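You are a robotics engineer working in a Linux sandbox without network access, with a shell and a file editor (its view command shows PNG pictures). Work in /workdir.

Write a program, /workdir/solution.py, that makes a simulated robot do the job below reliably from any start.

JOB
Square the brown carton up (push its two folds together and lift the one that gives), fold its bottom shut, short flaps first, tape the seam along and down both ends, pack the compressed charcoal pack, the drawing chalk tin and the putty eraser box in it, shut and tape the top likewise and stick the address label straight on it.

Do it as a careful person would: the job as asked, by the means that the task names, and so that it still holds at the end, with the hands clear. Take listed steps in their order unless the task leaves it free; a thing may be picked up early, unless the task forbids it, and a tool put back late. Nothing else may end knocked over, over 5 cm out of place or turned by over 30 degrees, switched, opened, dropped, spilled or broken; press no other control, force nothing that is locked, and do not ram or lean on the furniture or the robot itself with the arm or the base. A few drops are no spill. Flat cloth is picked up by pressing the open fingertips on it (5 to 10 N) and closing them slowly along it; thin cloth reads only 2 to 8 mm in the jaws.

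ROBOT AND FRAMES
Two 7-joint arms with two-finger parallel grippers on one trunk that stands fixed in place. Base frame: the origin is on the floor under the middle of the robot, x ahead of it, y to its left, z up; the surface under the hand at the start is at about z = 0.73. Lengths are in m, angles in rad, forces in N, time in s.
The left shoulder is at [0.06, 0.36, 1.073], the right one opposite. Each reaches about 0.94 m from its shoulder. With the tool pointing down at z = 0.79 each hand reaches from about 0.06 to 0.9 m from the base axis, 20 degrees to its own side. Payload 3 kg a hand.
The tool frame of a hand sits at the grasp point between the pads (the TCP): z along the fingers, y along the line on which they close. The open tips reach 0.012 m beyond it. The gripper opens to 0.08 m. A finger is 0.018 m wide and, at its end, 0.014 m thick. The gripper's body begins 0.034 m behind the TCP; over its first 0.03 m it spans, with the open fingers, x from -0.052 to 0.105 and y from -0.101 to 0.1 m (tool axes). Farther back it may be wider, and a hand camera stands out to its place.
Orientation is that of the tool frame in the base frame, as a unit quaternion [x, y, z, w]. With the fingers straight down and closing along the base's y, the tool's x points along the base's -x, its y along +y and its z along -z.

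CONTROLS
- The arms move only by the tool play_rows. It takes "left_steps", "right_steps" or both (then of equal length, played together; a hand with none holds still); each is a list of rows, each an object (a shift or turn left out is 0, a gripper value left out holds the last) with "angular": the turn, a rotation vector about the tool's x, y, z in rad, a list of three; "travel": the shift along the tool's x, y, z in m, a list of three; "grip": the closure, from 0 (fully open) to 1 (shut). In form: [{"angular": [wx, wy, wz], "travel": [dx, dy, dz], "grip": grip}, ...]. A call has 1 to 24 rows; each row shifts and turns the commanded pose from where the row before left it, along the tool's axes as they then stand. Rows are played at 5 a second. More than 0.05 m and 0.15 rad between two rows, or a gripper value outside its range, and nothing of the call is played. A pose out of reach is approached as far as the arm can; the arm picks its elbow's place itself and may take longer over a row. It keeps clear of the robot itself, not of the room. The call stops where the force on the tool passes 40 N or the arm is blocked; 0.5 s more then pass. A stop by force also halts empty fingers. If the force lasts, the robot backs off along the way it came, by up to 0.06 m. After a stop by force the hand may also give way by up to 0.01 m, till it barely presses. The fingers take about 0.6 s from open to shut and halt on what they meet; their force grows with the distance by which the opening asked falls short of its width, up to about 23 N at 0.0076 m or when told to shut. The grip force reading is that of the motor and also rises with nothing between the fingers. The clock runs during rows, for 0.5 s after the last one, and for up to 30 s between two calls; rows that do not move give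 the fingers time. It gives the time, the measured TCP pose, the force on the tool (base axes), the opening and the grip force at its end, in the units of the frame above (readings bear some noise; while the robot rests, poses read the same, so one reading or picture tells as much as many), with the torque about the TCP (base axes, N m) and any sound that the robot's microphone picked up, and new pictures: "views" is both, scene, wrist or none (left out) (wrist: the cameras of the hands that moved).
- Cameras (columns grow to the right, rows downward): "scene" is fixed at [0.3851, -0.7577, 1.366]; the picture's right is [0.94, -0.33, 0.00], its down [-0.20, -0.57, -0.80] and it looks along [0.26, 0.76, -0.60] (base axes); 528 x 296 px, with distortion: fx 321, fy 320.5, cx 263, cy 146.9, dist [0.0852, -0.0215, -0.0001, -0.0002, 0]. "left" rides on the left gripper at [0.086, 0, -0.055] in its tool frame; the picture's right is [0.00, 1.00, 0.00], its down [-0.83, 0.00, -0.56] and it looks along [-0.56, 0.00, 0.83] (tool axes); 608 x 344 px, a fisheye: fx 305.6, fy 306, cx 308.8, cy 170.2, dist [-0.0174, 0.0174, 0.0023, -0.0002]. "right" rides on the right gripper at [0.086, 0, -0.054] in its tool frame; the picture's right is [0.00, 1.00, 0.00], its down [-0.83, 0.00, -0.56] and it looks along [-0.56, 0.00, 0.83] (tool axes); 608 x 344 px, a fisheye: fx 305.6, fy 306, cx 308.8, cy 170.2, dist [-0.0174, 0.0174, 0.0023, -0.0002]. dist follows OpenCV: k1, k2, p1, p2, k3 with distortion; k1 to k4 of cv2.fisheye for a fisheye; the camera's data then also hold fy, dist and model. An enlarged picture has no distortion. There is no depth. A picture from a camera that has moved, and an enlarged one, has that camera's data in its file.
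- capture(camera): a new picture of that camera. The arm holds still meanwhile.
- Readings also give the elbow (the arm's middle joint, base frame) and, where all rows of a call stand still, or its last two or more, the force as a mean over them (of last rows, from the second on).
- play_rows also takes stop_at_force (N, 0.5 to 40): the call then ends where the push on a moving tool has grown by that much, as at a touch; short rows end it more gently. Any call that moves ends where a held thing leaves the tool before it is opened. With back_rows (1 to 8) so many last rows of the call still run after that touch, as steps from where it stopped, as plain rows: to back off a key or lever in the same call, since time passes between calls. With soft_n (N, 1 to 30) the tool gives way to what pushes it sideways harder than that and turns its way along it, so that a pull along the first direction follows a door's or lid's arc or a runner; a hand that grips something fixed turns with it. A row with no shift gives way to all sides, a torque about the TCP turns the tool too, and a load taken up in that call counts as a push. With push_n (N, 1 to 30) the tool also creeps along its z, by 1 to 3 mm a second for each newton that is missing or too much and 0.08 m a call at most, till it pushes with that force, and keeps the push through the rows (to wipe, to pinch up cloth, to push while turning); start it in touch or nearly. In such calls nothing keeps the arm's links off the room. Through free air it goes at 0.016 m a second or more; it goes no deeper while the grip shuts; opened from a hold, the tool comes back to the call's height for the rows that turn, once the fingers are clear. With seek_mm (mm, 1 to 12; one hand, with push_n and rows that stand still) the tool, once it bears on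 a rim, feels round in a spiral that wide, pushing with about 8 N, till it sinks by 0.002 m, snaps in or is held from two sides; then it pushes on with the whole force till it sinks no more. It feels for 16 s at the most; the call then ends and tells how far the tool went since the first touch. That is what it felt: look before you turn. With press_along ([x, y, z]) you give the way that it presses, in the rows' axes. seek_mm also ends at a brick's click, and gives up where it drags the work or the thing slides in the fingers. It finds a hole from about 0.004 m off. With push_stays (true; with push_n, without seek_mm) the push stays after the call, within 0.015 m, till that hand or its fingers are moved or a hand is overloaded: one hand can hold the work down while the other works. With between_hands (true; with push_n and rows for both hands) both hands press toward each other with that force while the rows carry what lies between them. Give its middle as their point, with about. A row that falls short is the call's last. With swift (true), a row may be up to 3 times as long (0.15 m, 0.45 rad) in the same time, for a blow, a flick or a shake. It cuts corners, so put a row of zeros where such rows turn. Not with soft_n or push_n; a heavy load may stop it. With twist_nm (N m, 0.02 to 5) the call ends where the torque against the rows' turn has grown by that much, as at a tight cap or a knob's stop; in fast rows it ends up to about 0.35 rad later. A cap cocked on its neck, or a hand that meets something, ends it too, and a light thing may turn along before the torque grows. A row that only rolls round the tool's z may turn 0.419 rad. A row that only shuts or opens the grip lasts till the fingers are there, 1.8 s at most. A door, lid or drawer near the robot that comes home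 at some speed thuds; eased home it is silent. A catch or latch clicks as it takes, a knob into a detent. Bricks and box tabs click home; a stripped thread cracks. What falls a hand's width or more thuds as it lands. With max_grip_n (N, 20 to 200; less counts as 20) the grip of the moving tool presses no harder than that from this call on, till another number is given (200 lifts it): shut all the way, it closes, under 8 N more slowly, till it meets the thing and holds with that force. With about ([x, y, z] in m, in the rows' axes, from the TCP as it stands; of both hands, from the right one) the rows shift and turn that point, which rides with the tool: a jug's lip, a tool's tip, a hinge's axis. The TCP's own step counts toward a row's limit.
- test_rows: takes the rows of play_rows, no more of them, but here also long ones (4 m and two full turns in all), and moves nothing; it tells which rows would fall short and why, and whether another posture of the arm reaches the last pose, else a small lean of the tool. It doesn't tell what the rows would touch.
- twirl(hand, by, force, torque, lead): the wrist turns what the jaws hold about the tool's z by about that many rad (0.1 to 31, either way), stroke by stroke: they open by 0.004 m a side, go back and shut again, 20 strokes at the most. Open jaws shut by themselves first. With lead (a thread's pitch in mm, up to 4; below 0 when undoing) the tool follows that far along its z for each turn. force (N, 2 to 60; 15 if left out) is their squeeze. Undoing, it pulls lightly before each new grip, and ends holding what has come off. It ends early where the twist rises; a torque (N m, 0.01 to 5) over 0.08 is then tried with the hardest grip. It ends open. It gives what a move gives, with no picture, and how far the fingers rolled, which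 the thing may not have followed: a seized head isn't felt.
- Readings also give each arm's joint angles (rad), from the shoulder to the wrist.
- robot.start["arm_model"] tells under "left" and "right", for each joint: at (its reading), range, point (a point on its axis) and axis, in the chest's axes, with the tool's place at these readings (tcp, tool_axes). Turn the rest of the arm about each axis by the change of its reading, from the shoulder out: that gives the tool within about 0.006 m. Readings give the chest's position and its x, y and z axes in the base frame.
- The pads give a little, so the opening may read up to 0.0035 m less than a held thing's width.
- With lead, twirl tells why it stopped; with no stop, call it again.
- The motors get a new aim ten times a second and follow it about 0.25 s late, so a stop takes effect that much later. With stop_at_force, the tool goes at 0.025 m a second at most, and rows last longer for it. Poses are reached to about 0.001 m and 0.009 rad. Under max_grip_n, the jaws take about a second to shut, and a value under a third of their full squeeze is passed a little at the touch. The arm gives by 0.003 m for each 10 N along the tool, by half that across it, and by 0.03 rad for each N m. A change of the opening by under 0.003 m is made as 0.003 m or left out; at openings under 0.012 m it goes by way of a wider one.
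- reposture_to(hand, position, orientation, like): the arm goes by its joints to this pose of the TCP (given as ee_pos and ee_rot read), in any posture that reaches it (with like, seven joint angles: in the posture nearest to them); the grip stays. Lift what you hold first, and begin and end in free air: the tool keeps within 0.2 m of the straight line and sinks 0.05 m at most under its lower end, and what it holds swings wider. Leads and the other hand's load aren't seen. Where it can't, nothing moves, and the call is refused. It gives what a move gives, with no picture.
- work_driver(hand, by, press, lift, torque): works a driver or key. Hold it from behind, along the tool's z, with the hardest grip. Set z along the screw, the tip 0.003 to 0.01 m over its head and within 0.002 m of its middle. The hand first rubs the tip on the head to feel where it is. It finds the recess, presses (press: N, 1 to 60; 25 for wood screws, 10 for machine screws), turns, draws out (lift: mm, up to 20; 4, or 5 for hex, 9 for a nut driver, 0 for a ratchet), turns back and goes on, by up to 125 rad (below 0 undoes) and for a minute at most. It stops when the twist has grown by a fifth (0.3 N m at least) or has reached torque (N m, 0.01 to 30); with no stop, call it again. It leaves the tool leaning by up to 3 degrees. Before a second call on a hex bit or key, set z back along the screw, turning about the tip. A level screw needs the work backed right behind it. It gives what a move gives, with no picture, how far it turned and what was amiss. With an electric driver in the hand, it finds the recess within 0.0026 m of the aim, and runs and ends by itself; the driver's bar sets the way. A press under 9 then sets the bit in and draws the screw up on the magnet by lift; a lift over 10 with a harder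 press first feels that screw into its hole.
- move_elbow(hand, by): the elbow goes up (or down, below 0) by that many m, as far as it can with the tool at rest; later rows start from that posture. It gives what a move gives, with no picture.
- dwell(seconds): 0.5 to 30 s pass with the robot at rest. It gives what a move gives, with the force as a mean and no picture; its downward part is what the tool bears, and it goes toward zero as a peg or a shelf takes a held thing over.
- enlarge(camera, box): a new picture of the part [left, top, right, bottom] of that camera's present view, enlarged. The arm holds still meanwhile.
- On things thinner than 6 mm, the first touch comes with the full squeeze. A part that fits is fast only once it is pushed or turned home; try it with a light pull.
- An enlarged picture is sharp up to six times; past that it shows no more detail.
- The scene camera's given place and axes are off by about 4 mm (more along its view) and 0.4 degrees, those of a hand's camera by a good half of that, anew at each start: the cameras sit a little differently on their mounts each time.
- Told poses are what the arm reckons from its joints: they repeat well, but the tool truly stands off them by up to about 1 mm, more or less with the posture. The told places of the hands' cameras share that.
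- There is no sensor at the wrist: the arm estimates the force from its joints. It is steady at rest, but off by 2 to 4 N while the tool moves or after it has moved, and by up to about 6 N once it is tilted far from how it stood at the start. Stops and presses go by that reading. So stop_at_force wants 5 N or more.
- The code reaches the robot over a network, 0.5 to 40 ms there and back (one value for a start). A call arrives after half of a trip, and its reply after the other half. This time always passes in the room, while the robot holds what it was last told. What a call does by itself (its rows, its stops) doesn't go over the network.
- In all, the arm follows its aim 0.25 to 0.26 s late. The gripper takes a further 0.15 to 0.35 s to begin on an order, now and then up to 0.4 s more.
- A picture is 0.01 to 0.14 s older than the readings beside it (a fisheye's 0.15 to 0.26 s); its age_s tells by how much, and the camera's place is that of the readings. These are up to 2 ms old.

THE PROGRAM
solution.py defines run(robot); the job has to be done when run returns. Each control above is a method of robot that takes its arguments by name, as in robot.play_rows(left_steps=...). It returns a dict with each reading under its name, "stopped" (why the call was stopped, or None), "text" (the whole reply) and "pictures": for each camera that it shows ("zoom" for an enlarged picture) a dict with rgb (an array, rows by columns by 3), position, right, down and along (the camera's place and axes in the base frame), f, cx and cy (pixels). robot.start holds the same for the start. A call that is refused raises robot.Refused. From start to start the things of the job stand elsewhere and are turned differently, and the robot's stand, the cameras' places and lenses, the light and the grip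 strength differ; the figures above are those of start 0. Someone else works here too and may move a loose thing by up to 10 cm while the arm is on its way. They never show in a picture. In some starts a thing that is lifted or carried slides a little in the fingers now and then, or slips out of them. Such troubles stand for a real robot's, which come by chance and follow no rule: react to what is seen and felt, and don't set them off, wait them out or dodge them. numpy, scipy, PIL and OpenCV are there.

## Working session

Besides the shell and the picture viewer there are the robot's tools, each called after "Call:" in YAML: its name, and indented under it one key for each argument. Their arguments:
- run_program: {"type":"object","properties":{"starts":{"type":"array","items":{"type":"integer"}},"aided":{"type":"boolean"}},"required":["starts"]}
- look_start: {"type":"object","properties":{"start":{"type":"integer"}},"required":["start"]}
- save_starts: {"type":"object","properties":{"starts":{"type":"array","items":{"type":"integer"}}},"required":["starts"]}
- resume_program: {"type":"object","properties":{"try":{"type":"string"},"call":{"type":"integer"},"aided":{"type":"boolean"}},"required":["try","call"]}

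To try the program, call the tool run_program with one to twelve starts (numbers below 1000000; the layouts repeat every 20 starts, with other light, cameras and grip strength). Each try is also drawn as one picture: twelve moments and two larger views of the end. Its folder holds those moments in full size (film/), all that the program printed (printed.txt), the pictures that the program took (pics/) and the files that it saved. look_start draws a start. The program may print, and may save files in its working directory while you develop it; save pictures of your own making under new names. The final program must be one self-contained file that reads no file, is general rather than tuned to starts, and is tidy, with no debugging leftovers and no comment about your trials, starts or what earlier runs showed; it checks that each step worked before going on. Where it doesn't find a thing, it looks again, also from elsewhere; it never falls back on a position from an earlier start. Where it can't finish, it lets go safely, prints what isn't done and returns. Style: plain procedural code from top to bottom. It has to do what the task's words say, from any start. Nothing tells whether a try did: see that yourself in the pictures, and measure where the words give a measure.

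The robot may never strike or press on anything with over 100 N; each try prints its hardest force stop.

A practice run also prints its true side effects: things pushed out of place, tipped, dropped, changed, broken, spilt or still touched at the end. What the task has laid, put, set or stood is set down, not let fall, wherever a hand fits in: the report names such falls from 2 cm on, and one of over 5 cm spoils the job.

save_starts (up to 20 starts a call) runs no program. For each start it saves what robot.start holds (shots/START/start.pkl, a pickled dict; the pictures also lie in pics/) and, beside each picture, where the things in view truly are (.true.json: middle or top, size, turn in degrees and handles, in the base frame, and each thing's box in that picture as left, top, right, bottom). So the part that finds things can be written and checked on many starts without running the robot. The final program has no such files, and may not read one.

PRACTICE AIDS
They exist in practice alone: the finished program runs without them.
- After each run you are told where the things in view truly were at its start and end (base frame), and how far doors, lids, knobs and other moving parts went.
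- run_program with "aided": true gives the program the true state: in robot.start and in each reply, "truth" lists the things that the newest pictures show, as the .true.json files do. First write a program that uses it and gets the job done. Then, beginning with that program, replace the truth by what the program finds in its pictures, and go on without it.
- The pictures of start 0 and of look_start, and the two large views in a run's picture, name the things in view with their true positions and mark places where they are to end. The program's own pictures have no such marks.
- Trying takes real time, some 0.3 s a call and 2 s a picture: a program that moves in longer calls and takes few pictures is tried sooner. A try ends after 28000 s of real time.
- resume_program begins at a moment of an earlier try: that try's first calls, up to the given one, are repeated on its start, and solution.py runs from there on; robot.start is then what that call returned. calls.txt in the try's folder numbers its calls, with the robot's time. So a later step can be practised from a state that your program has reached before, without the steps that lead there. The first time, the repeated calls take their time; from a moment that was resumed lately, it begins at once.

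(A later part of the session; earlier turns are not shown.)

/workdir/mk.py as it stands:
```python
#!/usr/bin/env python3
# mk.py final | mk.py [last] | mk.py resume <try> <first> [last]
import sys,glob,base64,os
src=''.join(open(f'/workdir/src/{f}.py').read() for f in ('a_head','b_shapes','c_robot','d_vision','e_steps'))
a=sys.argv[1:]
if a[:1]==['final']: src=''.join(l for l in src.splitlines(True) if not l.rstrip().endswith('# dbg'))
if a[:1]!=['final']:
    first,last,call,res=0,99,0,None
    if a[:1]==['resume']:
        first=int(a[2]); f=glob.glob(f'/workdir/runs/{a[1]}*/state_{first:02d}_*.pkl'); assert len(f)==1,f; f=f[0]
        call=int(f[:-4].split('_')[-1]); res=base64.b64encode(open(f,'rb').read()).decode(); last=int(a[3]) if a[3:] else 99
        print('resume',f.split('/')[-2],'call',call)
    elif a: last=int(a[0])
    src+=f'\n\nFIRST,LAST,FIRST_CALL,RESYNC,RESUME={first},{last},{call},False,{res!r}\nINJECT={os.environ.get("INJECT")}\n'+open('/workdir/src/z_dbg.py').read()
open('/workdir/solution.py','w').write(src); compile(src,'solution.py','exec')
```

Call:
run_program:
  starts: [200,203,204,205,206,207,209,210]
  aided: true

```text
start 200: the program ran to its end; ended at 654 s after 381 calls; force stops 4, the hardest at 53 N; side effects: parcel chalks was dropped, not set down; picture: runs/120_start200/film.png
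truly, at the start (base frame, m): brown carton middle [0.591, -0.132, 0.732], turned -59.0 degrees; compressed charcoal pack middle [0.611, 0.18, 0.76], turned -89.0 degrees; brown carton inside top [0.557, -0.152, 0.813], turned -59.0 degrees; drawing chalk tin middle [0.521, 0.193, 0.759], turned -89.0 degrees; putty eraser box middle [0.533, 0.079, 0.765], turned 1.0 degrees; address label middle [0.722, 0.11, 0.805], turned -103.0 degrees; brown carton back wall middle [0.674, -0.268, 0.741], turned to 178.0 degrees (shut 90.0, open 0.0); brown carton back bottom flap middle [0.6, -0.313, 0.741], turned to 0.0 degrees (shut 90.0, open 0.0); brown carton right bottom flap middle [0.619, -0.337, 0.735], turned to -0.0 degrees (shut 90.0, open 0.0); brown carton back top flap middle [0.748, -0.223, 0.741], turned to 0.0 degrees (shut 90.0, open 0.0); brown carton front bottom flap middle [0.517, -0.176, 0.732], turned to 0.0 degrees (shut 90.0, open 0.0); brown carton left wall middle [0.576, -0.106, 0.738], turned to 2.0 degrees (shut 90.0, open 0.0); brown carton left bottom flap middle [0.505, -0.149, 0.738], turned to 0.0 degrees (shut 90.0, open 0.0); order board middle [0.567, 0.149, 0.746], turned -89.0 degrees; brown carton front top flap middle [0.665, -0.087, 0.732], turned to 0.0 degrees (shut 90.0, open 0.0); brown carton left top flap middle [0.646, -0.063, 0.738], turned to 0.0 degrees (shut 90.0, open 0.0)
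truly, at the end (base frame, m): brown carton middle [0.56, -0.263, 0.777], turned 177.0 degrees; compressed charcoal pack middle [0.563, -0.175, 0.746], turned -93.0 degrees; brown carton inside top [0.564, -0.181, 0.738], turned 177.0 degrees; drawing chalk tin middle [0.455, -0.06, 0.741], turned 35.0 degrees; putty eraser box middle [0.533, 0.079, 0.765], turned 1.0 degrees; address label middle [0.722, 0.11, 0.805], turned -103.0 degrees; brown carton back top flap middle [0.563, -0.067, 0.847], turned to -53.3 degrees (shut 90.0, open 0.0); order board middle [0.567, 0.149, 0.746], turned -89.0 degrees; brown carton front top flap middle [0.558, -0.293, 0.85], turned to -48.5 degrees (shut 90.0, open 0.0); red tape gun middle [0.615, -0.704, 0.759], turned 0.0 degrees; brown carton right top flap middle [0.449, -0.176, 0.86], turned to 0.0 degrees (shut 90.0, open 0.0); brown carton back wall middle [0.561, -0.099, 0.777], turned to 92.3 degrees (shut 90.0, open 0.0); label feeder middle [0.747, 0.104, 0.767], turned -103.0 degrees
truly, parts that move: brown carton back wall turns from 90 (shut) to 0 (open) degrees: 178 at the start, 45 to 178 on the way, 92.3 at the end; brown carton back bottom flap turns from 90 (shut) to 0 (open) degrees: 0 at the start, -2.4 to 90.4 on the way, 90.1 at the end; brown carton right bottom flap turns from 90 (shut) to 0 (open) degrees: -0 at the start, -0 to 153.3 on the way, 89.9 at the end; brown carton back top flap turns from 90 (shut) to 0 (open) degrees: 0 at the start, -84 to 1.3 on the way, -53.3 at the end; brown carton front bottom flap turns from 90 (shut) to 0 (open) degrees: 0 at the start, 0 to 90.3 on the way, 90.1 at the end; brown carton left wall turns from 90 (shut) to 0 (open) degrees: 2 at the start, 2 to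 135 on the way, 87.7 at the end; brown carton left bottom flap turns from 90 (shut) to 0 (open) degrees: 0 at the start, 0 to 151.5 on the way, 89.9 at the end; brown carton front top flap turns from 90 (shut) to 0 (open) degrees: 0 at the start, -85.6 to 2.8 on the way, -48.5 at the end
[6 #138] ! plan {'gun': [0, 29, 0], 'goods': [3, 0, 9, 0, 14, 0]}
[10 #238] ! dropped charcoal pack [0.61 0.18 0.95]
[10 #239] Trouble: the charcoal pack slipped out of the jaws
[11 #312] ! dropped chalk tin [ 0.55 -0.05  0.95]
[11 #313] Trouble: the chalk tin slipped out of the jaws
[11 #332] Trouble: stopped in row 3 (left hand): the force on the tool passed its limit at 40 N (the readings are from after the stop); the commanded pose is now the meas
[11 #347] Trouble: stopped in row 3 (left hand): the force on the tool passed its limit at 44 N (the readings are from after the stop); the commanded pose is now the meas
[11 #362] Trouble: stopped in row 3 (left hand): the force on the tool passed its limit at 53 N (the readings are from after the stop); the commanded pose is now the meas
[11 #377] Trouble: stopped in row 3 (left hand): the force on the tool passed its limit at 41 N (the readings are from after the stop); the commanded pose is now the meas
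[11 #381] Not done: pack the chalk tin; pack the eraser box; fold the top's short flaps; fold the top's long flaps; tape the top; take the label; lay the label on the car
[11 #381] end #381 t654 cpu 21

start 203: the program ran to its end; ended at 902 s after 577 calls; force stops 0; side effects: none; picture: runs/120_start203/film.png
truly, at the start (base frame, m): brown carton middle [0.541, -0.174, 0.732], turned -82.0 degrees; compressed charcoal pack middle [0.55, 0.145, 0.76], turned -88.0 degrees; brown carton inside top [0.502, -0.179, 0.813], turned -82.0 degrees; drawing chalk tin middle [0.459, 0.157, 0.759], turned -88.0 degrees; putty eraser box middle [0.473, 0.043, 0.765], turned 2.0 degrees; address label middle [0.663, 0.122, 0.805], turned -104.0 degrees; label feeder middle [0.688, 0.115, 0.767], turned -104.0 degrees; brown carton back wall middle [0.564, -0.332, 0.741], turned to 178.0 degrees (shut 90.0, open 0.0); brown carton back top flap middle [0.649, -0.32, 0.741], turned to 0.0 degrees (shut 90.0, open 0.0); brown carton back bottom flap middle [0.478, -0.344, 0.741], turned to 0.0 degrees (shut 90.0, open 0.0); order board middle [0.506, 0.114, 0.746], turned -88.0 degrees; brown carton left wall middle [0.537, -0.144, 0.738], turned to 2.0 degrees (shut 90.0, open 0.0); brown carton front top flap middle [0.627, -0.162, 0.732], turned to 0.0 degrees (shut 90.0, open 0.0); brown carton front bottom flap middle [0.456, -0.186, 0.732], turned to 0.0 degrees (shut 90.0, open 0.0); brown carton left top flap middle [0.618, -0.132, 0.738], turned to 0.0 degrees (shut 90.0, open 0.0); brown carton left bottom flap middle [0.455, -0.156, 0.738], turned to 0.0 degrees (shut 90.0, open 0.0)
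truly, at the end (base frame, m): brown carton middle [0.562, -0.297, 0.777], turned -180.0 degrees; compressed charcoal pack middle [0.559, -0.211, 0.745], turned -90.0 degrees; brown carton inside top [0.562, -0.215, 0.738], turned -180.0 degrees; drawing chalk tin middle [0.56, -0.215, 0.768], turned -90.0 degrees; putty eraser box middle [0.548, -0.222, 0.801], turned 8.0 degrees; address label middle [0.663, 0.122, 0.805], turned -104.0 degrees; order board middle [0.506, 0.114, 0.746], turned -88.0 degrees; brown carton front top flap middle [0.563, -0.328, 0.85], turned to -49.4 degrees (shut 90.0, open 0.0); brown carton back top flap middle [0.555, -0.103, 0.85], turned to -48.7 degrees (shut 90.0, open 0.0); red tape gun middle [0.563, -0.738, 0.759], turned 0.0 degrees; label feeder middle [0.688, 0.115, 0.767], turned -104.0 degrees; brown carton right top flap middle [0.447, -0.215, 0.86], turned to 0.0 degrees (shut 90.0, open 0.0); brown carton back wall middle [0.555, -0.133, 0.777], turned to 92.4 degrees (shut 90.0, open 0.0)
truly, parts that move: brown carton back wall turns from 90 (shut) to 0 (open) degrees: 178 at the start, 45 to 178 on the way, 92.4 at the end; brown carton back top flap turns from 90 (shut) to 0 (open) degrees: 0 at the start, -84.8 to 1.4 on the way, -48.7 at the end; brown carton back bottom flap turns from 90 (shut) to 0 (open) degrees: 0 at the start, -2.4 to 90.3 on the way, 90 at the end; brown carton left wall turns from 90 (shut) to 0 (open) degrees: 2 at the start, 2 to 135 on the way, 87.6 at the end; brown carton front top flap turns from 90 (shut) to 0 (open) degrees: 0 at the start, -85.9 to 2.1 on the way, -49.4 at the end; brown carton front bottom flap turns from 90 (shut) to 0 (open) degrees: 0 at the start, -0.8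 to 90.3 on the way, 90 at the end; brown carton left top flap turns from 90 (shut) to 0 (open) degrees: 0 at the start, 0 to 0 on the way, 0 at the end; brown carton left bottom flap turns from 90 (shut) to 0 (open) degrees: 0 at the start, 0 to 147 on the way, 89.7 at the end
[6 #139] ! plan {'gun': [0, 22, 0], 'goods': [6, 0, 5, 0, 12, 0]}
[10 #258] ! dropped charcoal pack [0.55 0.03 0.95]
[10 #259] Trouble: the charcoal pack slipped out of the jaws
[11 #324] ! dropped chalk tin [0.48 0.08 0.95]
[11 #325] Trouble: the chalk tin slipped out of the jaws
[12 #387] ! dropped eraser box [ 0.55 -0.14  0.96]
[12 #388] Trouble: the eraser box slipped out of the jaws
[12 #437] Trouble: the eraser box does not come into the jaws
[12 #483] Trouble: the eraser box does not come into the jaws
[12 #528] Trouble: the eraser box does not come into the jaws
[12 #573] Trouble: the eraser box does not come into the jaws
[12 #577] Not done: pack the eraser box; fold the top's short flaps; fold the top's long flaps; tape the top; take the label; lay the label on the carton; press the label
[12 #577] end #577 t902 cpu 31

start 204: the program ran to its end; ended at 598 s after 332 calls; force stops 4, the hardest at 58 N; side effects: parcel sticks was dropped, not set down; picture: runs/120_start204/film.png
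truly, at the start (base frame, m): brown carton middle [0.542, -0.07, 0.732], turned -95.0 degrees; compressed charcoal pack middle [0.57, 0.223, 0.76], turned -84.0 degrees; brown carton inside top [0.503, -0.067, 0.813], turned -95.0 degrees; drawing chalk tin middle [0.479, 0.229, 0.759], turned -84.0 degrees; putty eraser box middle [0.5, 0.115, 0.765], turned 6.0 degrees; address label middle [0.685, 0.222, 0.805], turned -95.0 degrees; brown carton back wall middle [0.528, -0.229, 0.741], turned to 178.0 degrees (shut 90.0, open 0.0); brown carton right wall middle [0.526, -0.26, 0.735], turned to 2.0 degrees (shut 90.0, open 0.0); brown carton back top flap middle [0.614, -0.237, 0.741], turned to 0.0 degrees (shut 90.0, open 0.0); brown carton back bottom flap middle [0.442, -0.222, 0.741], turned to 0.0 degrees (shut 90.0, open 0.0); brown carton right top flap middle [0.608, -0.267, 0.735], turned to -0.0 degrees (shut 90.0, open 0.0); brown carton right bottom flap middle [0.444, -0.252, 0.735], turned to -0.0 degrees (shut 90.0, open 0.0); label feeder middle [0.711, 0.22, 0.767], turned -95.0 degrees; brown carton left wall middle [0.545, -0.04, 0.738], turned to 2.0 degrees (shut 90.0, open 0.0); brown carton front top flap middle [0.628, -0.078, 0.732], turned to 0.0 degrees (shut 90.0, open 0.0); brown carton front bottom flap middle [0.456, -0.062, 0.732], turned to 0.0 degrees (shut 90.0, open 0.0)
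truly, at the end (base frame, m): brown carton middle [0.57, -0.253, 0.777], turned -177.0 degrees; compressed charcoal pack middle [0.581, -0.161, 0.748], turned -101.0 degrees; brown carton inside top [0.566, -0.171, 0.738], turned -177.0 degrees; drawing chalk tin middle [0.479, 0.229, 0.759], turned -84.0 degrees; putty eraser box middle [0.5, 0.115, 0.765], turned 6.0 degrees; address label middle [0.685, 0.222, 0.805], turned -95.0 degrees; brown carton back top flap middle [0.555, -0.059, 0.85], turned to -48.1 degrees (shut 90.0, open 0.0); order board middle [0.528, 0.189, 0.746], turned -84.0 degrees; red tape gun middle [0.568, -0.665, 0.759], turned 0.0 degrees; brown carton front top flap middle [0.571, -0.283, 0.85], turned to -48.8 degrees (shut 90.0, open 0.0); label feeder middle [0.711, 0.22, 0.767], turned -95.0 degrees; brown carton right top flap middle [0.451, -0.176, 0.86], turned to 0.1 degrees (shut 90.0, open 0.0); brown carton back wall middle [0.556, -0.09, 0.777], turned to 92.3 degrees (shut 90.0, open 0.0); brown carton left top flap middle [0.676, -0.166, 0.86], turned to -1.4 degrees (shut 90.0, open 0.0)
truly, parts that move: brown carton back wall turns from 90 (shut) to 0 (open) degrees: 178 at the start, 45 to 178 on the way, 92.3 at the end; brown carton right wall turns from 90 (shut) to 0 (open) degrees: 2 at the start, 2 to 135 on the way, 87.7 at the end; brown carton back top flap turns from 90 (shut) to 0 (open) degrees: 0 at the start, -84.3 to 1.4 on the way, -48.1 at the end; brown carton back bottom flap turns from 90 (shut) to 0 (open) degrees: 0 at the start, -2.3 to 90.3 on the way, 90.1 at the end; brown carton right top flap turns from 90 (shut) to 0 (open) degrees: -0 at the start, -0 to 0.1 on the way, 0.1 at the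 end; brown carton right bottom flap turns from 90 (shut) to 0 (open) degrees: -0 at the start, -0 to 149.9 on the way, 89.8 at the end; brown carton left wall turns from 90 (shut) to 0 (open) degrees: 2 at the start, 2 to 135 on the way, 87.7 at the end; brown carton front top flap turns from 90 (shut) to 0 (open) degrees: 0 at the start, -85.9 to 2.1 on the way, -48.8 at the end
[6 #145] ! plan {'gun': [0, 20, 0], 'goods': [14, 0, 6, 0, 14, 0]}
[10 #259] ! dropped charcoal pack [ 0.56 -0.16  0.95]
[10 #260] Trouble: the charcoal pack slipped out of the jaws
[10 #280] Trouble: stopped in row 3 (left hand): the force on the tool passed its limit at 44 N (the readings are from after the stop); the commanded pose is now the meas
[10 #296] Trouble: stopped in row 3 (left hand): the force on the tool passed its limit at 54 N (the readings are from after the stop); the commanded pose is now the meas
[10 #312] Trouble: stopped in row 3 (left hand): the force on the tool passed its limit at 42 N (the readings are from after the stop); the commanded pose is now the meas
[10 #328] Trouble: stopped in row 3 (left hand): the force on the tool passed its limit at 58 N (the readings are from after the stop); the commanded pose is now the meas
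[10 #332] Not done: pack the charcoal pack; pack the chalk tin; pack the eraser box; fold the top's short flaps; fold the top's long flaps; tape the top; take the label; 
[10 #332] end #332 t598 cpu 18

start 205: the program ran to its end; ended at 572 s after 309 calls; force stops 0; side effects: parcel sticks was dropped, not set down; picture: runs/120_start205/film.png
truly, at the start (base frame, m): brown carton middle [0.684, -0.128, 0.732], turned -107.0 degrees; compressed charcoal pack middle [0.567, 0.132, 0.76], turned 92.0 degrees; brown carton inside top [0.646, -0.116, 0.813], turned -107.0 degrees; drawing chalk tin middle [0.658, 0.12, 0.759], turned 92.0 degrees; putty eraser box middle [0.644, 0.234, 0.765], turned -178.0 degrees; address label middle [0.784, 0.106, 0.805], turned -120.0 degrees; brown carton back bottom flap middle [0.554, -0.255, 0.741], turned to 0.0 degrees (shut 90.0, open 0.0); order board middle [0.611, 0.163, 0.746], turned 92.0 degrees; brown carton back wall middle [0.636, -0.281, 0.741], turned to 178.0 degrees (shut 90.0, open 0.0); brown carton front bottom flap middle [0.602, -0.102, 0.732], turned to 0.0 degrees (shut 90.0, open 0.0); brown carton left bottom flap middle [0.614, -0.075, 0.738], turned to 0.0 degrees (shut 90.0, open 0.0); brown carton left wall middle [0.693, -0.099, 0.738], turned to 2.0 degrees (shut 90.0, open 0.0); brown carton back top flap middle [0.719, -0.306, 0.741], turned to 0.0 degrees (shut 90.0, open 0.0); brown carton front top flap middle [0.766, -0.154, 0.732], turned to 0.0 degrees (shut 90.0, open 0.0); brown carton left top flap middle [0.772, -0.124, 0.738], turned to 0.0 degrees (shut 90.0, open 0.0); label feeder middle [0.807, 0.093, 0.767], turned -120.0 degrees
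truly, at the end (base frame, m): brown carton middle [0.562, -0.264, 0.777], turned -178.0 degrees; compressed charcoal pack middle [0.555, -0.145, 0.791], turned 91.0 degrees; drawing chalk tin middle [0.662, 0.121, 0.759], turned 92.0 degrees; putty eraser box middle [0.648, 0.235, 0.765], turned -178.0 degrees; address label middle [0.784, 0.106, 0.805], turned -120.0 degrees; brown carton back top flap middle [0.549, -0.07, 0.85], turned to -48.6 degrees (shut 90.0, open 0.0); order board middle [0.617, 0.164, 0.746], turned 92.0 degrees; brown carton front top flap middle [0.563, -0.294, 0.85], turned to -48.7 degrees (shut 90.0, open 0.0); red tape gun middle [0.662, -0.693, 0.759], turned 0.0 degrees; brown carton back wall middle [0.55, -0.1, 0.777], turned to 92.3 degrees (shut 90.0, open 0.0); brown carton right top flap middle [0.444, -0.186, 0.86], turned to -0.0 degrees (shut 90.0, open 0.0)
truly, parts that move: brown carton back bottom flap turns from 90 (shut) to 0 (open) degrees: 0 at the start, -2.4 to 90.3 on the way, 90.1 at the end; brown carton back wall turns from 90 (shut) to 0 (open) degrees: 178 at the start, 45 to 178 on the way, 92.3 at the end; brown carton front bottom flap turns from 90 (shut) to 0 (open) degrees: 0 at the start, 0 to 90.3 on the way, 90.2 at the end; brown carton left bottom flap turns from 90 (shut) to 0 (open) degrees: 0 at the start, 0 to 150.4 on the way, 89.9 at the end; brown carton left wall turns from 90 (shut) to 0 (open) degrees: 2 at the start, 2 to 135 on the way, 87.7 at the end; brown carton back top flap turns from 90 (shut) to 0 (open) degrees: 0 at the start, -85.4 to 1.2 on the way, -48.6 at the end; brown carton front top flap turns from 90 (shut) to 0 (open) degrees: 0 at the start, -85.8 to 2 on the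 way, -48.7 at the end; brown carton left top flap turns from 90 (shut) to 0 (open) degrees: 0 at the start, 0 to 0 on the way, 0 at the end
[6 #139] ! plan {'gun': [0, 14, 0], 'goods': [13, 0, 11, 0, 12, 0]}
[10 #244] ! dropped charcoal pack [ 0.56 -0.17  0.95]
[10 #245] Trouble: the charcoal pack slipped out of the jaws
[10 #261] Trouble: the charcoal pack is not to be seen
[10 #276] Trouble: the charcoal pack is not to be seen
[10 #291] Trouble: the charcoal pack is not to be seen
[10 #306] Trouble: the charcoal pack is not to be seen
[10 #309] Not done: pack the charcoal pack; pack the chalk tin; pack the eraser box; fold the top's short flaps; fold the top's long flaps; tape the top; take the label; 
[10 #309] end #309 t572 cpu 32

start 206: the program ran to its end; ended at 578 s after 308 calls; force stops 0; side effects: parcel sticks was dropped, not set down; picture: runs/120_start206/film.png
truly, at the start (base frame, m): brown carton middle [0.562, -0.218, 0.732], turned -10.0 degrees; compressed charcoal pack middle [0.501, 0.088, 0.76], turned 84.0 degrees; brown carton inside top [0.555, -0.257, 0.813], turned -10.0 degrees; drawing chalk tin middle [0.589, 0.064, 0.759], turned 84.0 degrees; putty eraser box middle [0.59, 0.179, 0.765], turned 174.0 degrees; address label middle [0.724, 0.109, 0.805], turned -96.0 degrees; brown carton left bottom flap middle [0.518, -0.294, 0.738], turned to 0.0 degrees (shut 90.0, open 0.0); brown carton front bottom flap middle [0.547, -0.303, 0.732], turned to 0.0 degrees (shut 90.0, open 0.0); label feeder middle [0.75, 0.106, 0.767], turned -96.0 degrees; brown carton left wall middle [0.532, -0.213, 0.738], turned to 2.0 degrees (shut 90.0, open 0.0); order board middle [0.548, 0.113, 0.746], turned 84.0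 degrees; brown carton back bottom flap middle [0.705, -0.33, 0.741], turned to 0.0 degrees (shut 90.0, open 0.0); red tape gun middle [0.645, -0.548, 0.759], turned -8.0 degrees; brown carton right bottom flap middle [0.735, -0.331, 0.735], turned to -0.0 degrees (shut 90.0, open 0.0); brown carton back wall middle [0.719, -0.245, 0.741], turned to 178.0 degrees (shut 90.0, open 0.0); brown carton left top flap middle [0.546, -0.132, 0.738], turned to 0.0 degrees (shut 90.0, open 0.0)
truly, at the end (base frame, m): brown carton middle [0.561, -0.305, 0.777], turned -180.0 degrees; compressed charcoal pack middle [0.573, -0.243, 0.787], turned -62.0 degrees; brown carton inside top [0.561, -0.223, 0.738], turned -180.0 degrees; drawing chalk tin middle [0.593, 0.064, 0.759], turned 85.0 degrees; putty eraser box middle [0.594, 0.18, 0.765], turned 175.0 degrees; address label middle [0.724, 0.109, 0.805], turned -96.0 degrees; brown carton front top flap middle [0.561, -0.335, 0.85], turned to -48.3 degrees (shut 90.0, open 0.0); order board middle [0.555, 0.113, 0.746], turned 85.0 degrees; brown carton back top flap middle [0.554, -0.111, 0.85], turned to -49.0 degrees (shut 90.0, open 0.0); red tape gun middle [0.615, -0.744, 0.759], turned 0.0 degrees; brown carton right top flap middle [0.446, -0.224, 0.86], turned to -0.0 degrees (shut 90.0, open 0.0); label feeder middle [0.75, 0.106, 0.767], turned -96.0 degrees; brown carton back wall middle [0.554, -0.141, 0.777], turned to 92.2 degrees (shut 90.0, open 0.0)
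truly, parts that move: brown carton left bottom flap turns from 90 (shut) to 0 (open) degrees: 0 at the start, 0 to 149.7 on the way, 89.8 at the end; brown carton front bottom flap turns from 90 (shut) to 0 (open) degrees: 0 at the start, -0.5 to 90.2 on the way, 90.1 at the end; brown carton left wall turns from 90 (shut) to 0 (open) degrees: 2 at the start, 2 to 135 on the way, 87.8 at the end; brown carton back bottom flap turns from 90 (shut) to 0 (open) degrees: 0 at the start, -2.5 to 90.3 on the way, 90.1 at the end; brown carton right bottom flap turns from 90 (shut) to 0 (open) degrees: -0 at the start, -0 to 148.8 on the way, 89.8 at the end; brown carton back wall turns from 90 (shut) to 0 (open) degrees: 178 at the start, 45 to 178 on the way, 92.2 at the end; brown carton left top flap turns from 90 (shut) to 0 (open) degrees: 0 at the start, 0 to 0 on the way, 0 at the end; brown carton front top flap turns from 90 (shut) to 0 (open) degrees: 0 at the start, -85.6 to 1.6 on the way, -48.3 at the end
[6 #142] ! plan {'gun': [0, 38, 0], 'goods': [13, 0, 8, 0, 4, 0]}
[10 #243] ! dropped charcoal pack [ 0.56 -0.21  0.96]
[10 #244] Trouble: the charcoal pack slipped out of the jaws
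[10 #260] Trouble: the charcoal pack is not to be seen
[10 #275] Trouble: the charcoal pack is not to be seen
[10 #290] Trouble: the charcoal pack is not to be seen
[10 #305] Trouble: the charcoal pack is not to be seen
[10 #308] Not done: pack the charcoal pack; pack the chalk tin; pack the eraser box; fold the top's short flaps; fold the top's long flaps; tape the top; take the label; 
[10 #308] end #308 t578 cpu 39

start 207: the program ran to its end; ended at 574 s after 319 calls; force stops 2, the hardest at 57 N; side effects: parcel sticks was dropped, not set down; picture: runs/120_start207/film.png
truly, at the start (base frame, m): brown carton middle [0.543, -0.155, 0.732], turned -90.0 degrees; compressed charcoal pack middle [0.552, 0.13, 0.76], turned -90.0 degrees; brown carton inside top [0.503, -0.155, 0.813], turned -90.0 degrees; drawing chalk tin middle [0.462, 0.145, 0.759], turned -90.0 degrees; putty eraser box middle [0.472, 0.03, 0.765], turned 0.0 degrees; address label middle [0.66, 0.09, 0.805], turned -90.0 degrees; order board middle [0.507, 0.1, 0.746], turned -90.0 degrees; brown carton back bottom flap middle [0.457, -0.315, 0.741], turned to 0.0 degrees (shut 90.0, open 0.0); label feeder middle [0.686, 0.09, 0.767], turned -90.0 degrees; brown carton back wall middle [0.543, -0.315, 0.741], turned to 178.0 degrees (shut 90.0, open 0.0); brown carton front bottom flap middle [0.457, -0.155, 0.732], turned to 0.0 degrees (shut 90.0, open 0.0); brown carton left bottom flap middle [0.461, -0.125, 0.738], turned to 0.0 degrees (shut 90.0, open 0.0); brown carton right bottom flap middle [0.461, -0.345, 0.735], turned to -0.0 degrees (shut 90.0, open 0.0); brown carton left wall middle [0.543, -0.125, 0.738], turned to 2.0 degrees (shut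 90.0, open 0.0); brown carton right wall middle [0.543, -0.345, 0.735], turned to 2.0 degrees (shut 90.0, open 0.0); brown carton back top flap middle [0.629, -0.315, 0.741], turned to 0.0 degrees (shut 90.0, open 0.0)
truly, at the end (base frame, m): brown carton middle [0.587, -0.309, 0.777], turned -176.0 degrees; compressed charcoal pack middle [0.665, -0.235, 0.749], turned -83.0 degrees; brown carton inside top [0.581, -0.227, 0.738], turned -176.0 degrees; drawing chalk tin middle [0.462, 0.145, 0.759], turned -90.0 degrees; putty eraser box middle [0.472, 0.03, 0.765], turned 0.0 degrees; address label middle [0.66, 0.09, 0.805], turned -90.0 degrees; brown carton front top flap middle [0.589, -0.339, 0.85], turned to -47.8 degrees (shut 90.0, open 0.0); order board middle [0.507, 0.1, 0.746], turned -90.0 degrees; brown carton back top flap middle [0.567, -0.116, 0.85], turned to -47.7 degrees (shut 90.0, open 0.0); red tape gun middle [0.562, -0.75, 0.759], turned 0.0 degrees; label feeder middle [0.686, 0.09, 0.767], turned -90.0 degrees; brown carton right top flap middle [0.464, -0.236, 0.86], turned to -4.1 degrees (shut 90.0, open 0.0)
truly, parts that move: brown carton back bottom flap turns from 90 (shut) to 0 (open) degrees: 0 at the start, -2.4 to 90.3 on the way, 90 at the end; brown carton back wall turns from 90 (shut) to 0 (open) degrees: 178 at the start, 45 to 178 on the way, 92.4 at the end; brown carton front bottom flap turns from 90 (shut) to 0 (open) degrees: 0 at the start, 0 to 90.3 on the way, 90.2 at the end; brown carton left bottom flap turns from 90 (shut) to 0 (open) degrees: 0 at the start, 0 to 148.9 on the way, 89.9 at the end; brown carton right bottom flap turns from 90 (shut) to 0 (open) degrees: -0 at the start, -0 to 149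 on the way, 89.9 at the end; brown carton left wall turns from 90 (shut) to 0 (open) degrees: 2 at the start, 2 to 135 on the way, 87.6 at the end; brown carton right wall turns from 90 (shut) to 0 (open) degrees: 2 at the start, 2 to 135 on the way, 87.6 at the end; brown carton back top flap turns from 90 (shut) to 0 (open) degrees: 0 at the start, -84.1 to 1.1 on the way, -47.7 at the end
[6 #139] ! plan {'gun': [0, 31, 0], 'goods': [12, 0, 8, 0, 10, 0]}
[10 #250] ! dropped charcoal pack [ 0.56 -0.22  0.96]
[10 #251] Trouble: the charcoal pack slipped out of the jaws
[10 #271] Trouble: stopped in row 3 (left hand): the force on the tool passed its limit at 57 N (the readings are from after the stop); the commanded pose is now the meas
[10 #287] Trouble: stopped in row 3 (left hand): the force on the tool passed its limit at 40 N (the readings are from after the stop); the commanded pose is now the meas
[10 #301] Trouble: a pose is out of reach
[10 #315] Trouble: a pose is out of reach
[10 #319] Not done: pack the charcoal pack; pack the chalk tin; pack the eraser box; fold the top's short flaps; fold the top's long flaps; tape the top; take the label; 
[10 #319] end #319 t574 cpu 18

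start 209: the program ran to its end; ended at 1122 s after 649 calls; force stops 0; side effects: none; picture: runs/120_start209/film.png
truly, at the start (base frame, m): brown carton middle [0.593, -0.055, 0.732], turned -90.0 degrees; compressed charcoal pack middle [0.596, 0.223, 0.76], turned -84.0 degrees; brown carton inside top [0.553, -0.055, 0.813], turned -90.0 degrees; drawing chalk tin middle [0.505, 0.229, 0.759], turned -84.0 degrees; putty eraser box middle [0.527, 0.115, 0.765], turned 6.0 degrees; address label middle [0.729, 0.216, 0.805], turned -63.0 degrees; order board middle [0.554, 0.188, 0.746], turned -84.0 degrees; brown carton back bottom flap middle [0.507, -0.215, 0.741], turned to 0.0 degrees (shut 90.0, open 0.0); brown carton back wall middle [0.593, -0.215, 0.741], turned to 178.0 degrees (shut 90.0, open 0.0); brown carton right bottom flap middle [0.511, -0.245, 0.735], turned to -0.0 degrees (shut 90.0, open 0.0); brown carton right wall middle [0.593, -0.245, 0.735], turned to 2.0 degrees (shut 90.0, open 0.0); label feeder middle [0.752, 0.228, 0.767], turned -63.0 degrees; brown carton back top flap middle [0.679, -0.215, 0.741], turned to 0.0 degrees (shut 90.0, open 0.0); brown carton right top flap middle [0.675, -0.245, 0.735], turned to -0.0 degrees (shut 90.0, open 0.0); brown carton front bottom flap middle [0.507, -0.055, 0.732], turned to 0.0 degrees (shut 90.0, open 0.0); brown carton left bottom flap middle [0.511, -0.025, 0.738], turned to 0.0 degrees (shut 90.0, open 0.0)
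truly, at the end (base frame, m): brown carton middle [0.628, -0.25, 0.777], turned -179.0 degrees; address label middle [0.614, -0.129, 0.825], turned -90.0 degrees; order board middle [0.554, 0.188, 0.746], turned -84.0 degrees; red tape gun middle [0.661, -0.454, 0.759], turned 16.0 degrees; brown carton back top flap middle [0.62, -0.128, 0.823], turned to 90.2 degrees (shut 90.0, open 0.0); brown carton back wall middle [0.62, -0.087, 0.777], turned to 92.2 degrees (shut 90.0, open 0.0); brown carton right top flap middle [0.552, -0.168, 0.819], turned to 90.0 degrees (shut 90.0, open 0.0); label feeder middle [0.752, 0.228, 0.767], turned -63.0 degrees
truly, parts that move: brown carton back bottom flap turns from 90 (shut) to 0 (open) degrees: 0 at the start, -2.3 to 90.3 on the way, 90 at the end; brown carton back wall turns from 90 (shut) to 0 (open) degrees: 178 at the start, 45 to 178 on the way, 92.2 at the end; brown carton right bottom flap turns from 90 (shut) to 0 (open) degrees: -0 at the start, -0 to 148.6 on the way, 89.7 at the end; brown carton right wall turns from 90 (shut) to 0 (open) degrees: 2 at the start, 2 to 135 on the way, 87.8 at the end; brown carton back top flap turns from 90 (shut) to 0 (open) degrees: 0 at the start, -111.4 to 90.3 on the way, 90.2 at the end; brown carton right top flap turns from 90 (shut) to 0 (open) degrees: -0 at the start, -0 to 149.3 on the way, 90 at the end; brown carton front bottom flap turns from 90 (shut) to 0 (open) degrees: 0 at the start, 0 to 90.3 on the way, 90 at the end; brown carton left bottom flap turns from 90 (shut) to 0 (open) degrees: 0 at the start, 0 to 148.6 on the way, 89.7 at the end
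[6 #139] ! plan {'gun': [0, 32, 0], 'goods': [3, 0, 13, 0, 10, 0]}
[10 #254] ! dropped charcoal pack [0.58 0.18 0.95]
[10 #255] Trouble: the charcoal pack slipped out of the jaws
[11 #310] ! dropped chalk tin [ 0.55 -0.1   0.95]
[11 #311] Trouble: the chalk tin slipped out of the jaws
[11 #365] Trouble: the chalk tin does not come into the jaws
[12 #421] ! dropped eraser box [ 0.55 -0.04  0.96]
[12 #422] Trouble: the eraser box slipped out of the jaws
[15 #536] ! dropped tape gun [ 0.77 -0.16  0.98]
[15 #537] Trouble: the tape gun slipped out of the jaws
[20 #649] The carton is packed, taped and labelled.
[20 #649] end #649 t1122 cpu 31

start 210: the program ran to its end; ended at 571 s after 307 calls; force stops 0; side effects: parcel sticks was dropped, not set down; picture: runs/120_start210/film.png
truly, at the start (base frame, m): brown carton middle [0.593, -0.133, 0.732], turned -82.0 degrees; compressed charcoal pack middle [0.599, 0.142, 0.76], turned -89.0 degrees; brown carton inside top [0.554, -0.138, 0.813], turned -82.0 degrees; drawing chalk tin middle [0.509, 0.156, 0.759], turned -89.0 degrees; putty eraser box middle [0.52, 0.041, 0.765], turned 1.0 degrees; address label middle [0.727, 0.119, 0.805], turned -81.0 degrees; brown carton back wall middle [0.614, -0.292, 0.741], turned to 178.0 degrees (shut 90.0, open 0.0); label feeder middle [0.753, 0.124, 0.767], turned -81.0 degrees; brown carton back top flap middle [0.7, -0.28, 0.741], turned to 0.0 degrees (shut 90.0, open 0.0); brown carton right wall middle [0.619, -0.322, 0.735], turned to 2.0 degrees (shut 90.0, open 0.0); brown carton back bottom flap middle [0.529, -0.303, 0.741], turned to 0.0 degrees (shut 90.0, open 0.0); brown carton right top flap middle [0.7, -0.31, 0.735],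 turned to -0.0 degrees (shut 90.0, open 0.0); brown carton left wall middle [0.589, -0.103, 0.738], turned to 2.0 degrees (shut 90.0, open 0.0); order board middle [0.554, 0.112, 0.746], turned -89.0 degrees; brown carton front top flap middle [0.679, -0.122, 0.732], turned to 0.0 degrees (shut 90.0, open 0.0); brown carton right bottom flap middle [0.537, -0.332, 0.735], turned to -0.0 degrees (shut 90.0, open 0.0)
truly, at the end (base frame, m): brown carton middle [0.561, -0.311, 0.777], turned 178.0 degrees; compressed charcoal pack middle [0.636, -0.067, 0.742], turned -58.0 degrees; brown carton inside top [0.564, -0.229, 0.738], turned 178.0 degrees; drawing chalk tin middle [0.509, 0.156, 0.759], turned -89.0 degrees; putty eraser box middle [0.52, 0.041, 0.765], turned 1.0 degrees; address label middle [0.727, 0.119, 0.805], turned -81.0 degrees; brown carton front top flap middle [0.559, -0.341, 0.85], turned to -49.0 degrees (shut 90.0, open 0.0); order board middle [0.554, 0.112, 0.746], turned -89.0 degrees; brown carton back top flap middle [0.562, -0.117, 0.85], turned to -48.2 degrees (shut 90.0, open 0.0); red tape gun middle [0.618, -0.744, 0.759], turned 0.0 degrees; brown carton right top flap middle [0.449, -0.224, 0.86], turned to 0.0 degrees (shut 90.0, open 0.0); label feeder middle [0.753, 0.124, 0.767], turned -81.0 degrees
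truly, parts that move: brown carton back wall turns from 90 (shut) to 0 (open) degrees: 178 at the start, 45 to 178 on the way, 92.4 at the end; brown carton back top flap turns from 90 (shut) to 0 (open) degrees: 0 at the start, -84.1 to 1.1 on the way, -48.2 at the end; brown carton right wall turns from 90 (shut) to 0 (open) degrees: 2 at the start, 2 to 135 on the way, 87.6 at the end; brown carton back bottom flap turns from 90 (shut) to 0 (open) degrees: 0 at the start, -2.4 to 90.3 on the way, 90.1 at the end; brown carton right top flap turns from 90 (shut) to 0 (open) degrees: -0 at the start, -0 to -0 on the way, 0 at the end; brown carton left wall turns from 90 (shut) to 0 (open) degrees: 2 at the start, 2 to 135 on the way, 87.6 at the end; brown carton front top flap turns from 90 (shut) to 0 (open) degrees: 0 at the start, -85.5 to 2.8 on the way, -49 at the end; brown carton right bottom flap turns from 90 (shut) to 0 (open) degrees: -0 at the start, -0 to 149.8 on the way, 89.9 at the end
[6 #142] ! plan {'gun': [0, 26, 0], 'goods': [10, 0, 11, 0, 10, 0]}
[10 #242] ! dropped charcoal pack [ 0.57 -0.13  0.95]
[10 #243] Trouble: the charcoal pack slipped out of the jaws
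[10 #259] Trouble: the charcoal pack is not to be seen
[10 #274] Trouble: the charcoal pack is not to be seen
[10 #289] Trouble: the charcoal pack is not to be seen
[10 #304] Trouble: the charcoal pack is not to be seen
[10 #307] Not done: pack the charcoal pack; pack the chalk tin; pack the eraser box; fold the top's short flaps; fold the top's long flaps; tape the top; take the label; 
[10 #307] end #307 t571 cpu 32
```

```bash
cd /workdir && for f in runs/0[6-9]*/log.txt runs/1[01]*/log.txt; do case $f in runs/119*) continue;; esac; grep -n "left the tool" $f | grep -v "short_fl\|fold_short\|pinch_flap\|set_jaws" | while IFS=: read n rest; do echo "== $f"; awk -v n=$n 'NR>=n-4 && NR<=n' $f | sed 's/E\[[^]]*\]//g; s/F\[[^]]*\]//g; s/| [a-z]*=.*| /| /' | cut -c1-170; done; done 2>/dev/null | head -230
```

```text
== runs/060_start6/log.txt
103 t212 play take_gun:667<experiment:1183 | R[0.5778, -0.8026, 0.8119]  o0.0561 | 
104 t215 play take_gun:668<experiment:1183 | R[0.5784, -0.8022, 0.7573]  o0.0561 | 
105 t216 play set_jaws:328<take_gun:669 | R[0.5782, -0.8021, 0.7576]  o0.0218 | 
106 t218 play take_gun:671<experiment:1183 | R[0.5781, -0.8027, 0.8569]  o0.0218 | 
107 t220 play travel:347<experiment:1185 | R[0.5777, -0.803, 1.0505]  o0.0000 | heard: thud stopped in row 5 (right hand): the held thing left the tool; the commanded pos
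== runs/062_start6/log.txt
103 t212 play take_gun:667<experiment:1183 | R[0.5774, -0.8018, 0.8136]  o0.0561 | 
104 t215 play take_gun:668<experiment:1183 | R[0.5778, -0.8023, 0.7584]  o0.0561 | 
105 t217 play set_jaws:328<take_gun:669 | R[0.5779, -0.8021, 0.7577]  o0.0218 | 
106 t218 play take_gun:671<experiment:1183 | R[0.5778, -0.8017, 0.7772]  o0.0218 | 
107 t221 play experiment:1187<_run:1205 | R[0.6352, -0.4803, 0.9262]  o0.0000 | stopped in row 14 (right hand): the held thing left the tool; the commanded pose is now th
== runs/071_start11/log.txt
105 t207 play take_gun:696<tape_seam:953 | R[0.574, -0.7664, 0.7578]  o0.0562  | 
106 t209 play set_jaws:340<take_gun:697 | R[0.5736, -0.7663, 0.758]  o0.0220  | 
107 t210 play take_gun:699<tape_seam:953 | R[0.5737, -0.7659, 0.7774]  o0.0219  | 
108 t215 play tape_seam:955<<module>:74 | R[0.6746, -0.4376, 1.1183]  o0.0219  | 
109 t217 play roll:910<tape_seam:956 | R[0.7425, -0.3441, 1.119]  o0.0000  | heard: thud stopped in row 4 (right hand): the held thing left the tool; the commanded pose i
== runs/074_start7/log.txt
95 t173 play fold_short_flaps:880<<module>:74 | L[0.5132, -0.0921, 0.8744]  o0.0531  R[0.6759, -0.2266, 0.8737]  o0.0528  | 
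96 t174 play fold_short_flaps:880<<module>:74 | L[0.5131, -0.0925, 0.8744]  o0.0405  R[0.6759, -0.2267, 0.8739]  o0.0405  | 
97 t175 play fold_short_flaps:880<<module>:74 | L[0.5135, -0.0921, 0.8742]  o0.0324  R[0.676, -0.2259, 0.8735]  o0.0324  | 
98 t176 play fold_short_flaps:880<<module>:74 | L[0.512, -0.0918, 0.8735]  o0.0258  R[0.6768, -0.2279, 0.8732]  o0.0261  | stopped in row 1 (left hand): the held thing le
99 t177 play let_go:1135<<module>:74 | L[0.5064, -0.0867, 0.8993]  o0.0249  R[0.6834, -0.2323, 0.8978]  o0.0252  | stopped in row 2 (right hand): the held thing left the 
== runs/075_start3/log.txt
231 t437 play take_goods:1086<pack:1102 | L[0.473, 0.0403, 0.8077]  o0.0658  | 
232 t439 play take_goods:1087<pack:1102 | L[0.4729, 0.0406, 0.7825]  o0.0658  | 
233 t440 play set_jaws:352<take_goods:1088 | L[0.473, 0.0405, 0.7826]  o0.0435  | 
234 t441 play take_goods:1090<pack:1102 | L[0.4735, 0.0403, 0.8126]  o0.0435  | 
235 t442 play travel:389<pack:1106 | L[0.4734, 0.0411, 0.9318]  o0.0000  | stopped in row 3 (left hand): the held thing left the tool; the commanded pose is now the measu
== runs/075_start7/log.txt
123 t228 play take_gun:708<tape_seam:969 | R[0.5289, -0.7465, 0.7572]  o0.0561  | 
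124 t230 play set_jaws:352<take_gun:709 | R[0.5285, -0.7462, 0.7572]  o0.0219  | 
125 t231 play take_gun:711<tape_seam:969 | R[0.529, -0.7463, 0.7771]  o0.0219  | 
126 t236 play tape_seam:971<<module>:74 | R[0.6732, -0.4206, 1.118]  o0.0219  | 
127 t238 play roll:926<tape_seam:972 | R[0.7376, -0.338, 1.119]  o0.0000  | heard: thud stopped in row 4 (right hand): the held thing left the tool; the commanded pose is
== runs/077_start11/log.txt
184 t350 play run_gun:1081<tape_seam:1118 | R[0.7268, -0.4621, 1.0456]  o0.0219  | 
185 t350 play run_gun:1081<tape_seam:1118 | R[0.7344, -0.4577, 1.0578]  o0.0219  | 
186 t353 play roll:1029<run_gun:1082 | R[0.7803, -0.2375, 1.0412]  o0.0219  | 
187 t0 capt pictures:611<expect_gun_seated:1068 |  | taken
188 t356 play let_go:1308<<module>:74 | R[0.7805, -0.3445, 1.1213]  o0.0000  | heard: thud stopped in row 12 (right hand): the held thing left the tool; the commanded pos
== runs/078_start11/log.txt
188 t354 play experiment:1453<_run:1463 | R[0.7804, -0.2377, 1.121]  o0.0219  | 
189 t355 play experiment:1456<_run:1463 | R[0.7801, -0.2583, 1.1209]  o0.0219  | 
190 t356 play experiment:1456<_run:1463 | R[0.7806, -0.2786, 1.1213]  o0.0219  | 
191 t358 play experiment:1456<_run:1463 | R[0.7796, -0.2979, 1.1216]  o0.0000  | heard: thud stopped in row 2 (right hand): the held thing left the tool; the commanded po
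== runs/084_start30/log.txt
125 t228 play take_gun:783<run_gun:1123 | R[0.579, -0.7328, 0.7574]  o0.0563  | 
126 t230 play set_jaws:397<take_gun:784 | R[0.5787, -0.7327, 0.7578]  o0.0221  | 
127 t231 play take_gun:786<run_gun:1123 | R[0.5788, -0.7325, 0.7778]  o0.0218  | 
128 t0 capt pictures:632<handle_in_view:1114 |  | taken
129 t234 play run_gun:1125<tape_seam:1164 | R[0.6221, -0.5057, 0.8643]  o0.0000  | stopped in row 9 (right hand): the held thing left the tool; the commanded pose is now 
== runs/103_start101/log.txt
288 t529 play set_jaws:415<seize:422 | R[0.5762, -0.6833, 0.758]  o0.0219  | 
289 t0 capt pictures:693<handle_in_view:847 |  | taken
290 t530 play take_gun:858<run_gun:1212 | R[0.5763, -0.6827, 0.7825]  o0.0219  | 
291 t533 play run_gun:1213<tape_seam:1251 | R[0.6244, -0.471, 0.7821]  o0.0219  | 
292 t536 play run_gun:1214<tape_seam:1251 | R[0.6598, -0.4474, 0.9189]  o0.0000  | stopped in row 10 (right hand): the held thing left the tool; the commanded pose is now
== runs/103_start104/log.txt
261 t472 play set_jaws:415<seize:422 | R[0.5297, -0.6807, 0.758]  o0.0220  | 
262 t0 capt pictures:693<handle_in_view:847 |  | taken
263 t473 play take_gun:858<run_gun:1212 | R[0.5297, -0.6809, 0.7826]  o0.0220  | 
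264 t475 play run_gun:1213<tape_seam:1251 | R[0.6301, -0.4635, 0.7811]  o0.0220  | 
265 t477 play run_gun:1214<tape_seam:1251 | R[0.6302, -0.4627, 0.8636]  o0.0000  | stopped in row 5 (right hand): the held thing left the tool; the commanded pose is now 
== runs/103_start104/log.txt
379 t702 play roll:1166<cut_tape:1199 | R[0.4285, -0.176, 1.0106]  o0.0220  | heard: snap stops so far: 1, the hardest at 40 N
380 t704 play roll:1166<cut_tape:1202 | R[0.4022, -0.1779, 1.1332]  o0.0220  | stops so far: 1, the hardest at 40 N
381 t705 play run_gun:1231<tape_seam:1251 | L[0.6246, -0.1065, 0.9354]  o0.0641  | stops so far: 1, the hardest at 40 N
382 t706 play run_gun:1232<tape_seam:1251 | L[0.6186, -0.0075, 1.0306]  o0.0641  | stops so far: 1, the hardest at 40 N
383 t712 play run_gun:1233<tape_seam:1251 | R[0.6319, -0.4649, 0.8874]  o0.0000  | stops so far: 1, the hardest at 40 N stopped in row 24 (right hand): the held thing lef
== runs/104_start105/log.txt
439 t794 play roll:1168<press_on_lid:1188 | R[0.7588, -0.1719, 1.0097]  o0.0220  | heard: rip hardest press of base, trunk or arm so far: 35 N stops so far: 12
440 t796 play roll:1168<run_gun:1222 | R[0.7159, -0.1712, 1.0096]  o0.0220  | heard: rip hardest press of base, trunk or arm so far: 35 N stops so far: 12
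441 t797 play run_gun:1224<tape_seam:1253 | L[0.5634, -0.172, 0.8485]  o0.0640  | hardest press of base, trunk or arm so far: 35 N stops so far: 12
442 t801 play run_gun:1225<tape_seam:1253 | L[0.6208, 0.0022, 0.9023]  o0.0640  | the left forearm leant on something, up to 26 N hardest press of base, trunk or arm so f
443 t806 play let_go:1502<<module>:74 | R[0.7165, -0.384, 1.0891]  o0.0000  | heard: snap, thud hardest press of base, trunk or arm so far: 35 N stops so far: 13 stopped 
== runs/109_start105/log.txt
379 t683 play set_jaws:415<seize:422 | R[0.6301, -0.7063, 0.758]  o0.0220  | 
380 t0 capt pictures:695<handle_in_view:850 |  | taken
381 t684 play take_gun:861<run_gun:1213 | R[0.6294, -0.7065, 0.7823]  o0.0220  | 
382 t686 play run_gun:1214<tape_seam:1255 | R[0.6239, -0.4689, 0.7843]  o0.0238  | 
383 t689 play run_gun:1215<tape_seam:1255 | R[0.6661, -0.4415, 0.908]  o0.0000  | stopped in row 11 (right hand): the held thing left the tool; the commanded pose is now 
== runs/109_start108/log.txt
137 t252 play set_jaws:415<seize:422 | R[0.6279, -0.7727, 0.758]  o0.0219  | 
138 t0 capt pictures:695<handle_in_view:850 |  | taken
139 t253 play take_gun:861<run_gun:1213 | R[0.6277, -0.7721, 0.7825]  o0.0219  | 
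140 t256 play run_gun:1214<tape_seam:1255 | R[0.6239, -0.526, 0.7831]  o0.0219  | 
141 t258 play run_gun:1215<tape_seam:1255 | R[0.6232, -0.5265, 0.8489]  o0.0000  | stopped in row 4 (right hand): the held thing left the tool; the commanded pose is now 
== runs/109_start108/log.txt
163 t0 capt pictures:695<handle_in_view:850 |  | taken
164 t295 play take_gun:861<run_gun:1213 | R[0.6233, -0.5495, 0.7825]  o0.0219  | 
165 t296 play run_gun:1214<tape_seam:1255 | R[0.6222, -0.5268, 0.783]  o0.0219  | 
166 t301 play run_gun:1215<tape_seam:1255 | R[0.7449, -0.4464, 1.0531]  o0.0219  | 
167 t303 play roll:1169<run_gun:1216 | R[0.7829, -0.3056, 1.0543]  o0.0000  | stopped in row 5 (right hand): the held thing left the tool; the commanded pose is now the m
== runs/109_start108/log.txt
341 t632 play take_goods:1412<pack:1430 | L[0.5635, 0.1442, 0.7702]  o0.0618  | 
342 t0 capt pictures:695<is_centred:1378 |  | taken
343 t634 play set_jaws:415<seize:422 | L[0.5635, 0.1441, 0.7704]  o0.0459  | 
344 t635 play take_goods:1414<pack:1430 | L[0.5637, 0.1442, 0.8009]  o0.0462  | 
345 t636 play travel:486<pack:1434 | L[0.5638, 0.1445, 0.8138]  o0.0000  | stopped in row 1 (left hand): the held thing left the tool; the commanded pose is now the measu
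== runs/109_start111/log.txt
137 t254 play set_jaws:415<seize:422 | R[0.5865, -0.7737, 0.7583]  o0.0218  | 
138 t0 capt pictures:695<handle_in_view:850 |  | taken
139 t255 play take_gun:861<run_gun:1213 | R[0.5864, -0.7735, 0.7821]  o0.0218  | 
140 t257 play run_gun:1214<tape_seam:1255 | R[0.6269, -0.5266, 0.7858]  o0.0235  | 
141 t261 play run_gun:1215<tape_seam:1255 | R[0.7111, -0.4723, 0.9984]  o0.0000  | stopped in row 16 (right hand): the held thing left the tool; the commanded pose is now
== runs/109_start111/log.txt
222 t460 play roll:1169<cut_tape:1203 | R[0.3906, -0.2239, 1.1352]  o0.0220  | 
223 t461 play run_gun:1235<tape_seam:1255 | L[0.6206, -0.1678, 0.9358]  o0.0640  | 
224 t462 play run_gun:1236<tape_seam:1255 | L[0.6208, -0.1671, 1.0309]  o0.0640  | 
225 t467 play run_gun:1237<tape_seam:1255 | R[0.6226, -0.5247, 0.9072]  o0.0218  | 
226 t469 play run_gun:1237<tape_seam:1255 | R[0.6235, -0.5258, 0.8236]  o0.0040  | stopped in row 6 (right hand): the held thing left the tool; the commanded pose is now 
== runs/111_start115/log.txt
168 t310 play set_jaws:416<seize:423 | R[0.632, -0.7619, 0.7587]  o0.0218  | 
169 t0 capt pictures:696<handle_in_view:856 |  | taken
170 t311 play take_gun:867<run_gun:1220 | R[0.6326, -0.7626, 0.7836]  o0.0218  | 
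171 t313 play run_gun:1221<tape_seam:1262 | R[0.6237, -0.5163, 0.7834]  o0.0218  | 
172 t316 play run_gun:1222<tape_seam:1262 | R[0.6877, -0.4752, 0.9674]  o0.0000  | stopped in row 13 (right hand): the held thing left the tool; the commanded pose is now
== runs/111_start119/log.txt
291 t506 play take_goods:1419<pack:1437 | L[0.5662, 0.14, 0.7831]  o0.0595  | 
292 t0 capt pictures:696<is_centred:1385 |  | taken
293 t508 play set_jaws:416<seize:423 | L[0.5666, 0.1399, 0.7831]  o0.0435  | 
294 t509 play take_goods:1421<pack:1437 | L[0.566, 0.1398, 0.8122]  o0.0435  | 
295 t510 play travel:487<pack:1441 | L[0.5656, 0.1, 0.9526]  o0.0014  | heard: thud stopped in row 6 (left hand): the held thing left the tool; the commanded pose is now 
```

```bash
cd /workdir
python3 mk.py 99
```

```text
(no output)
```

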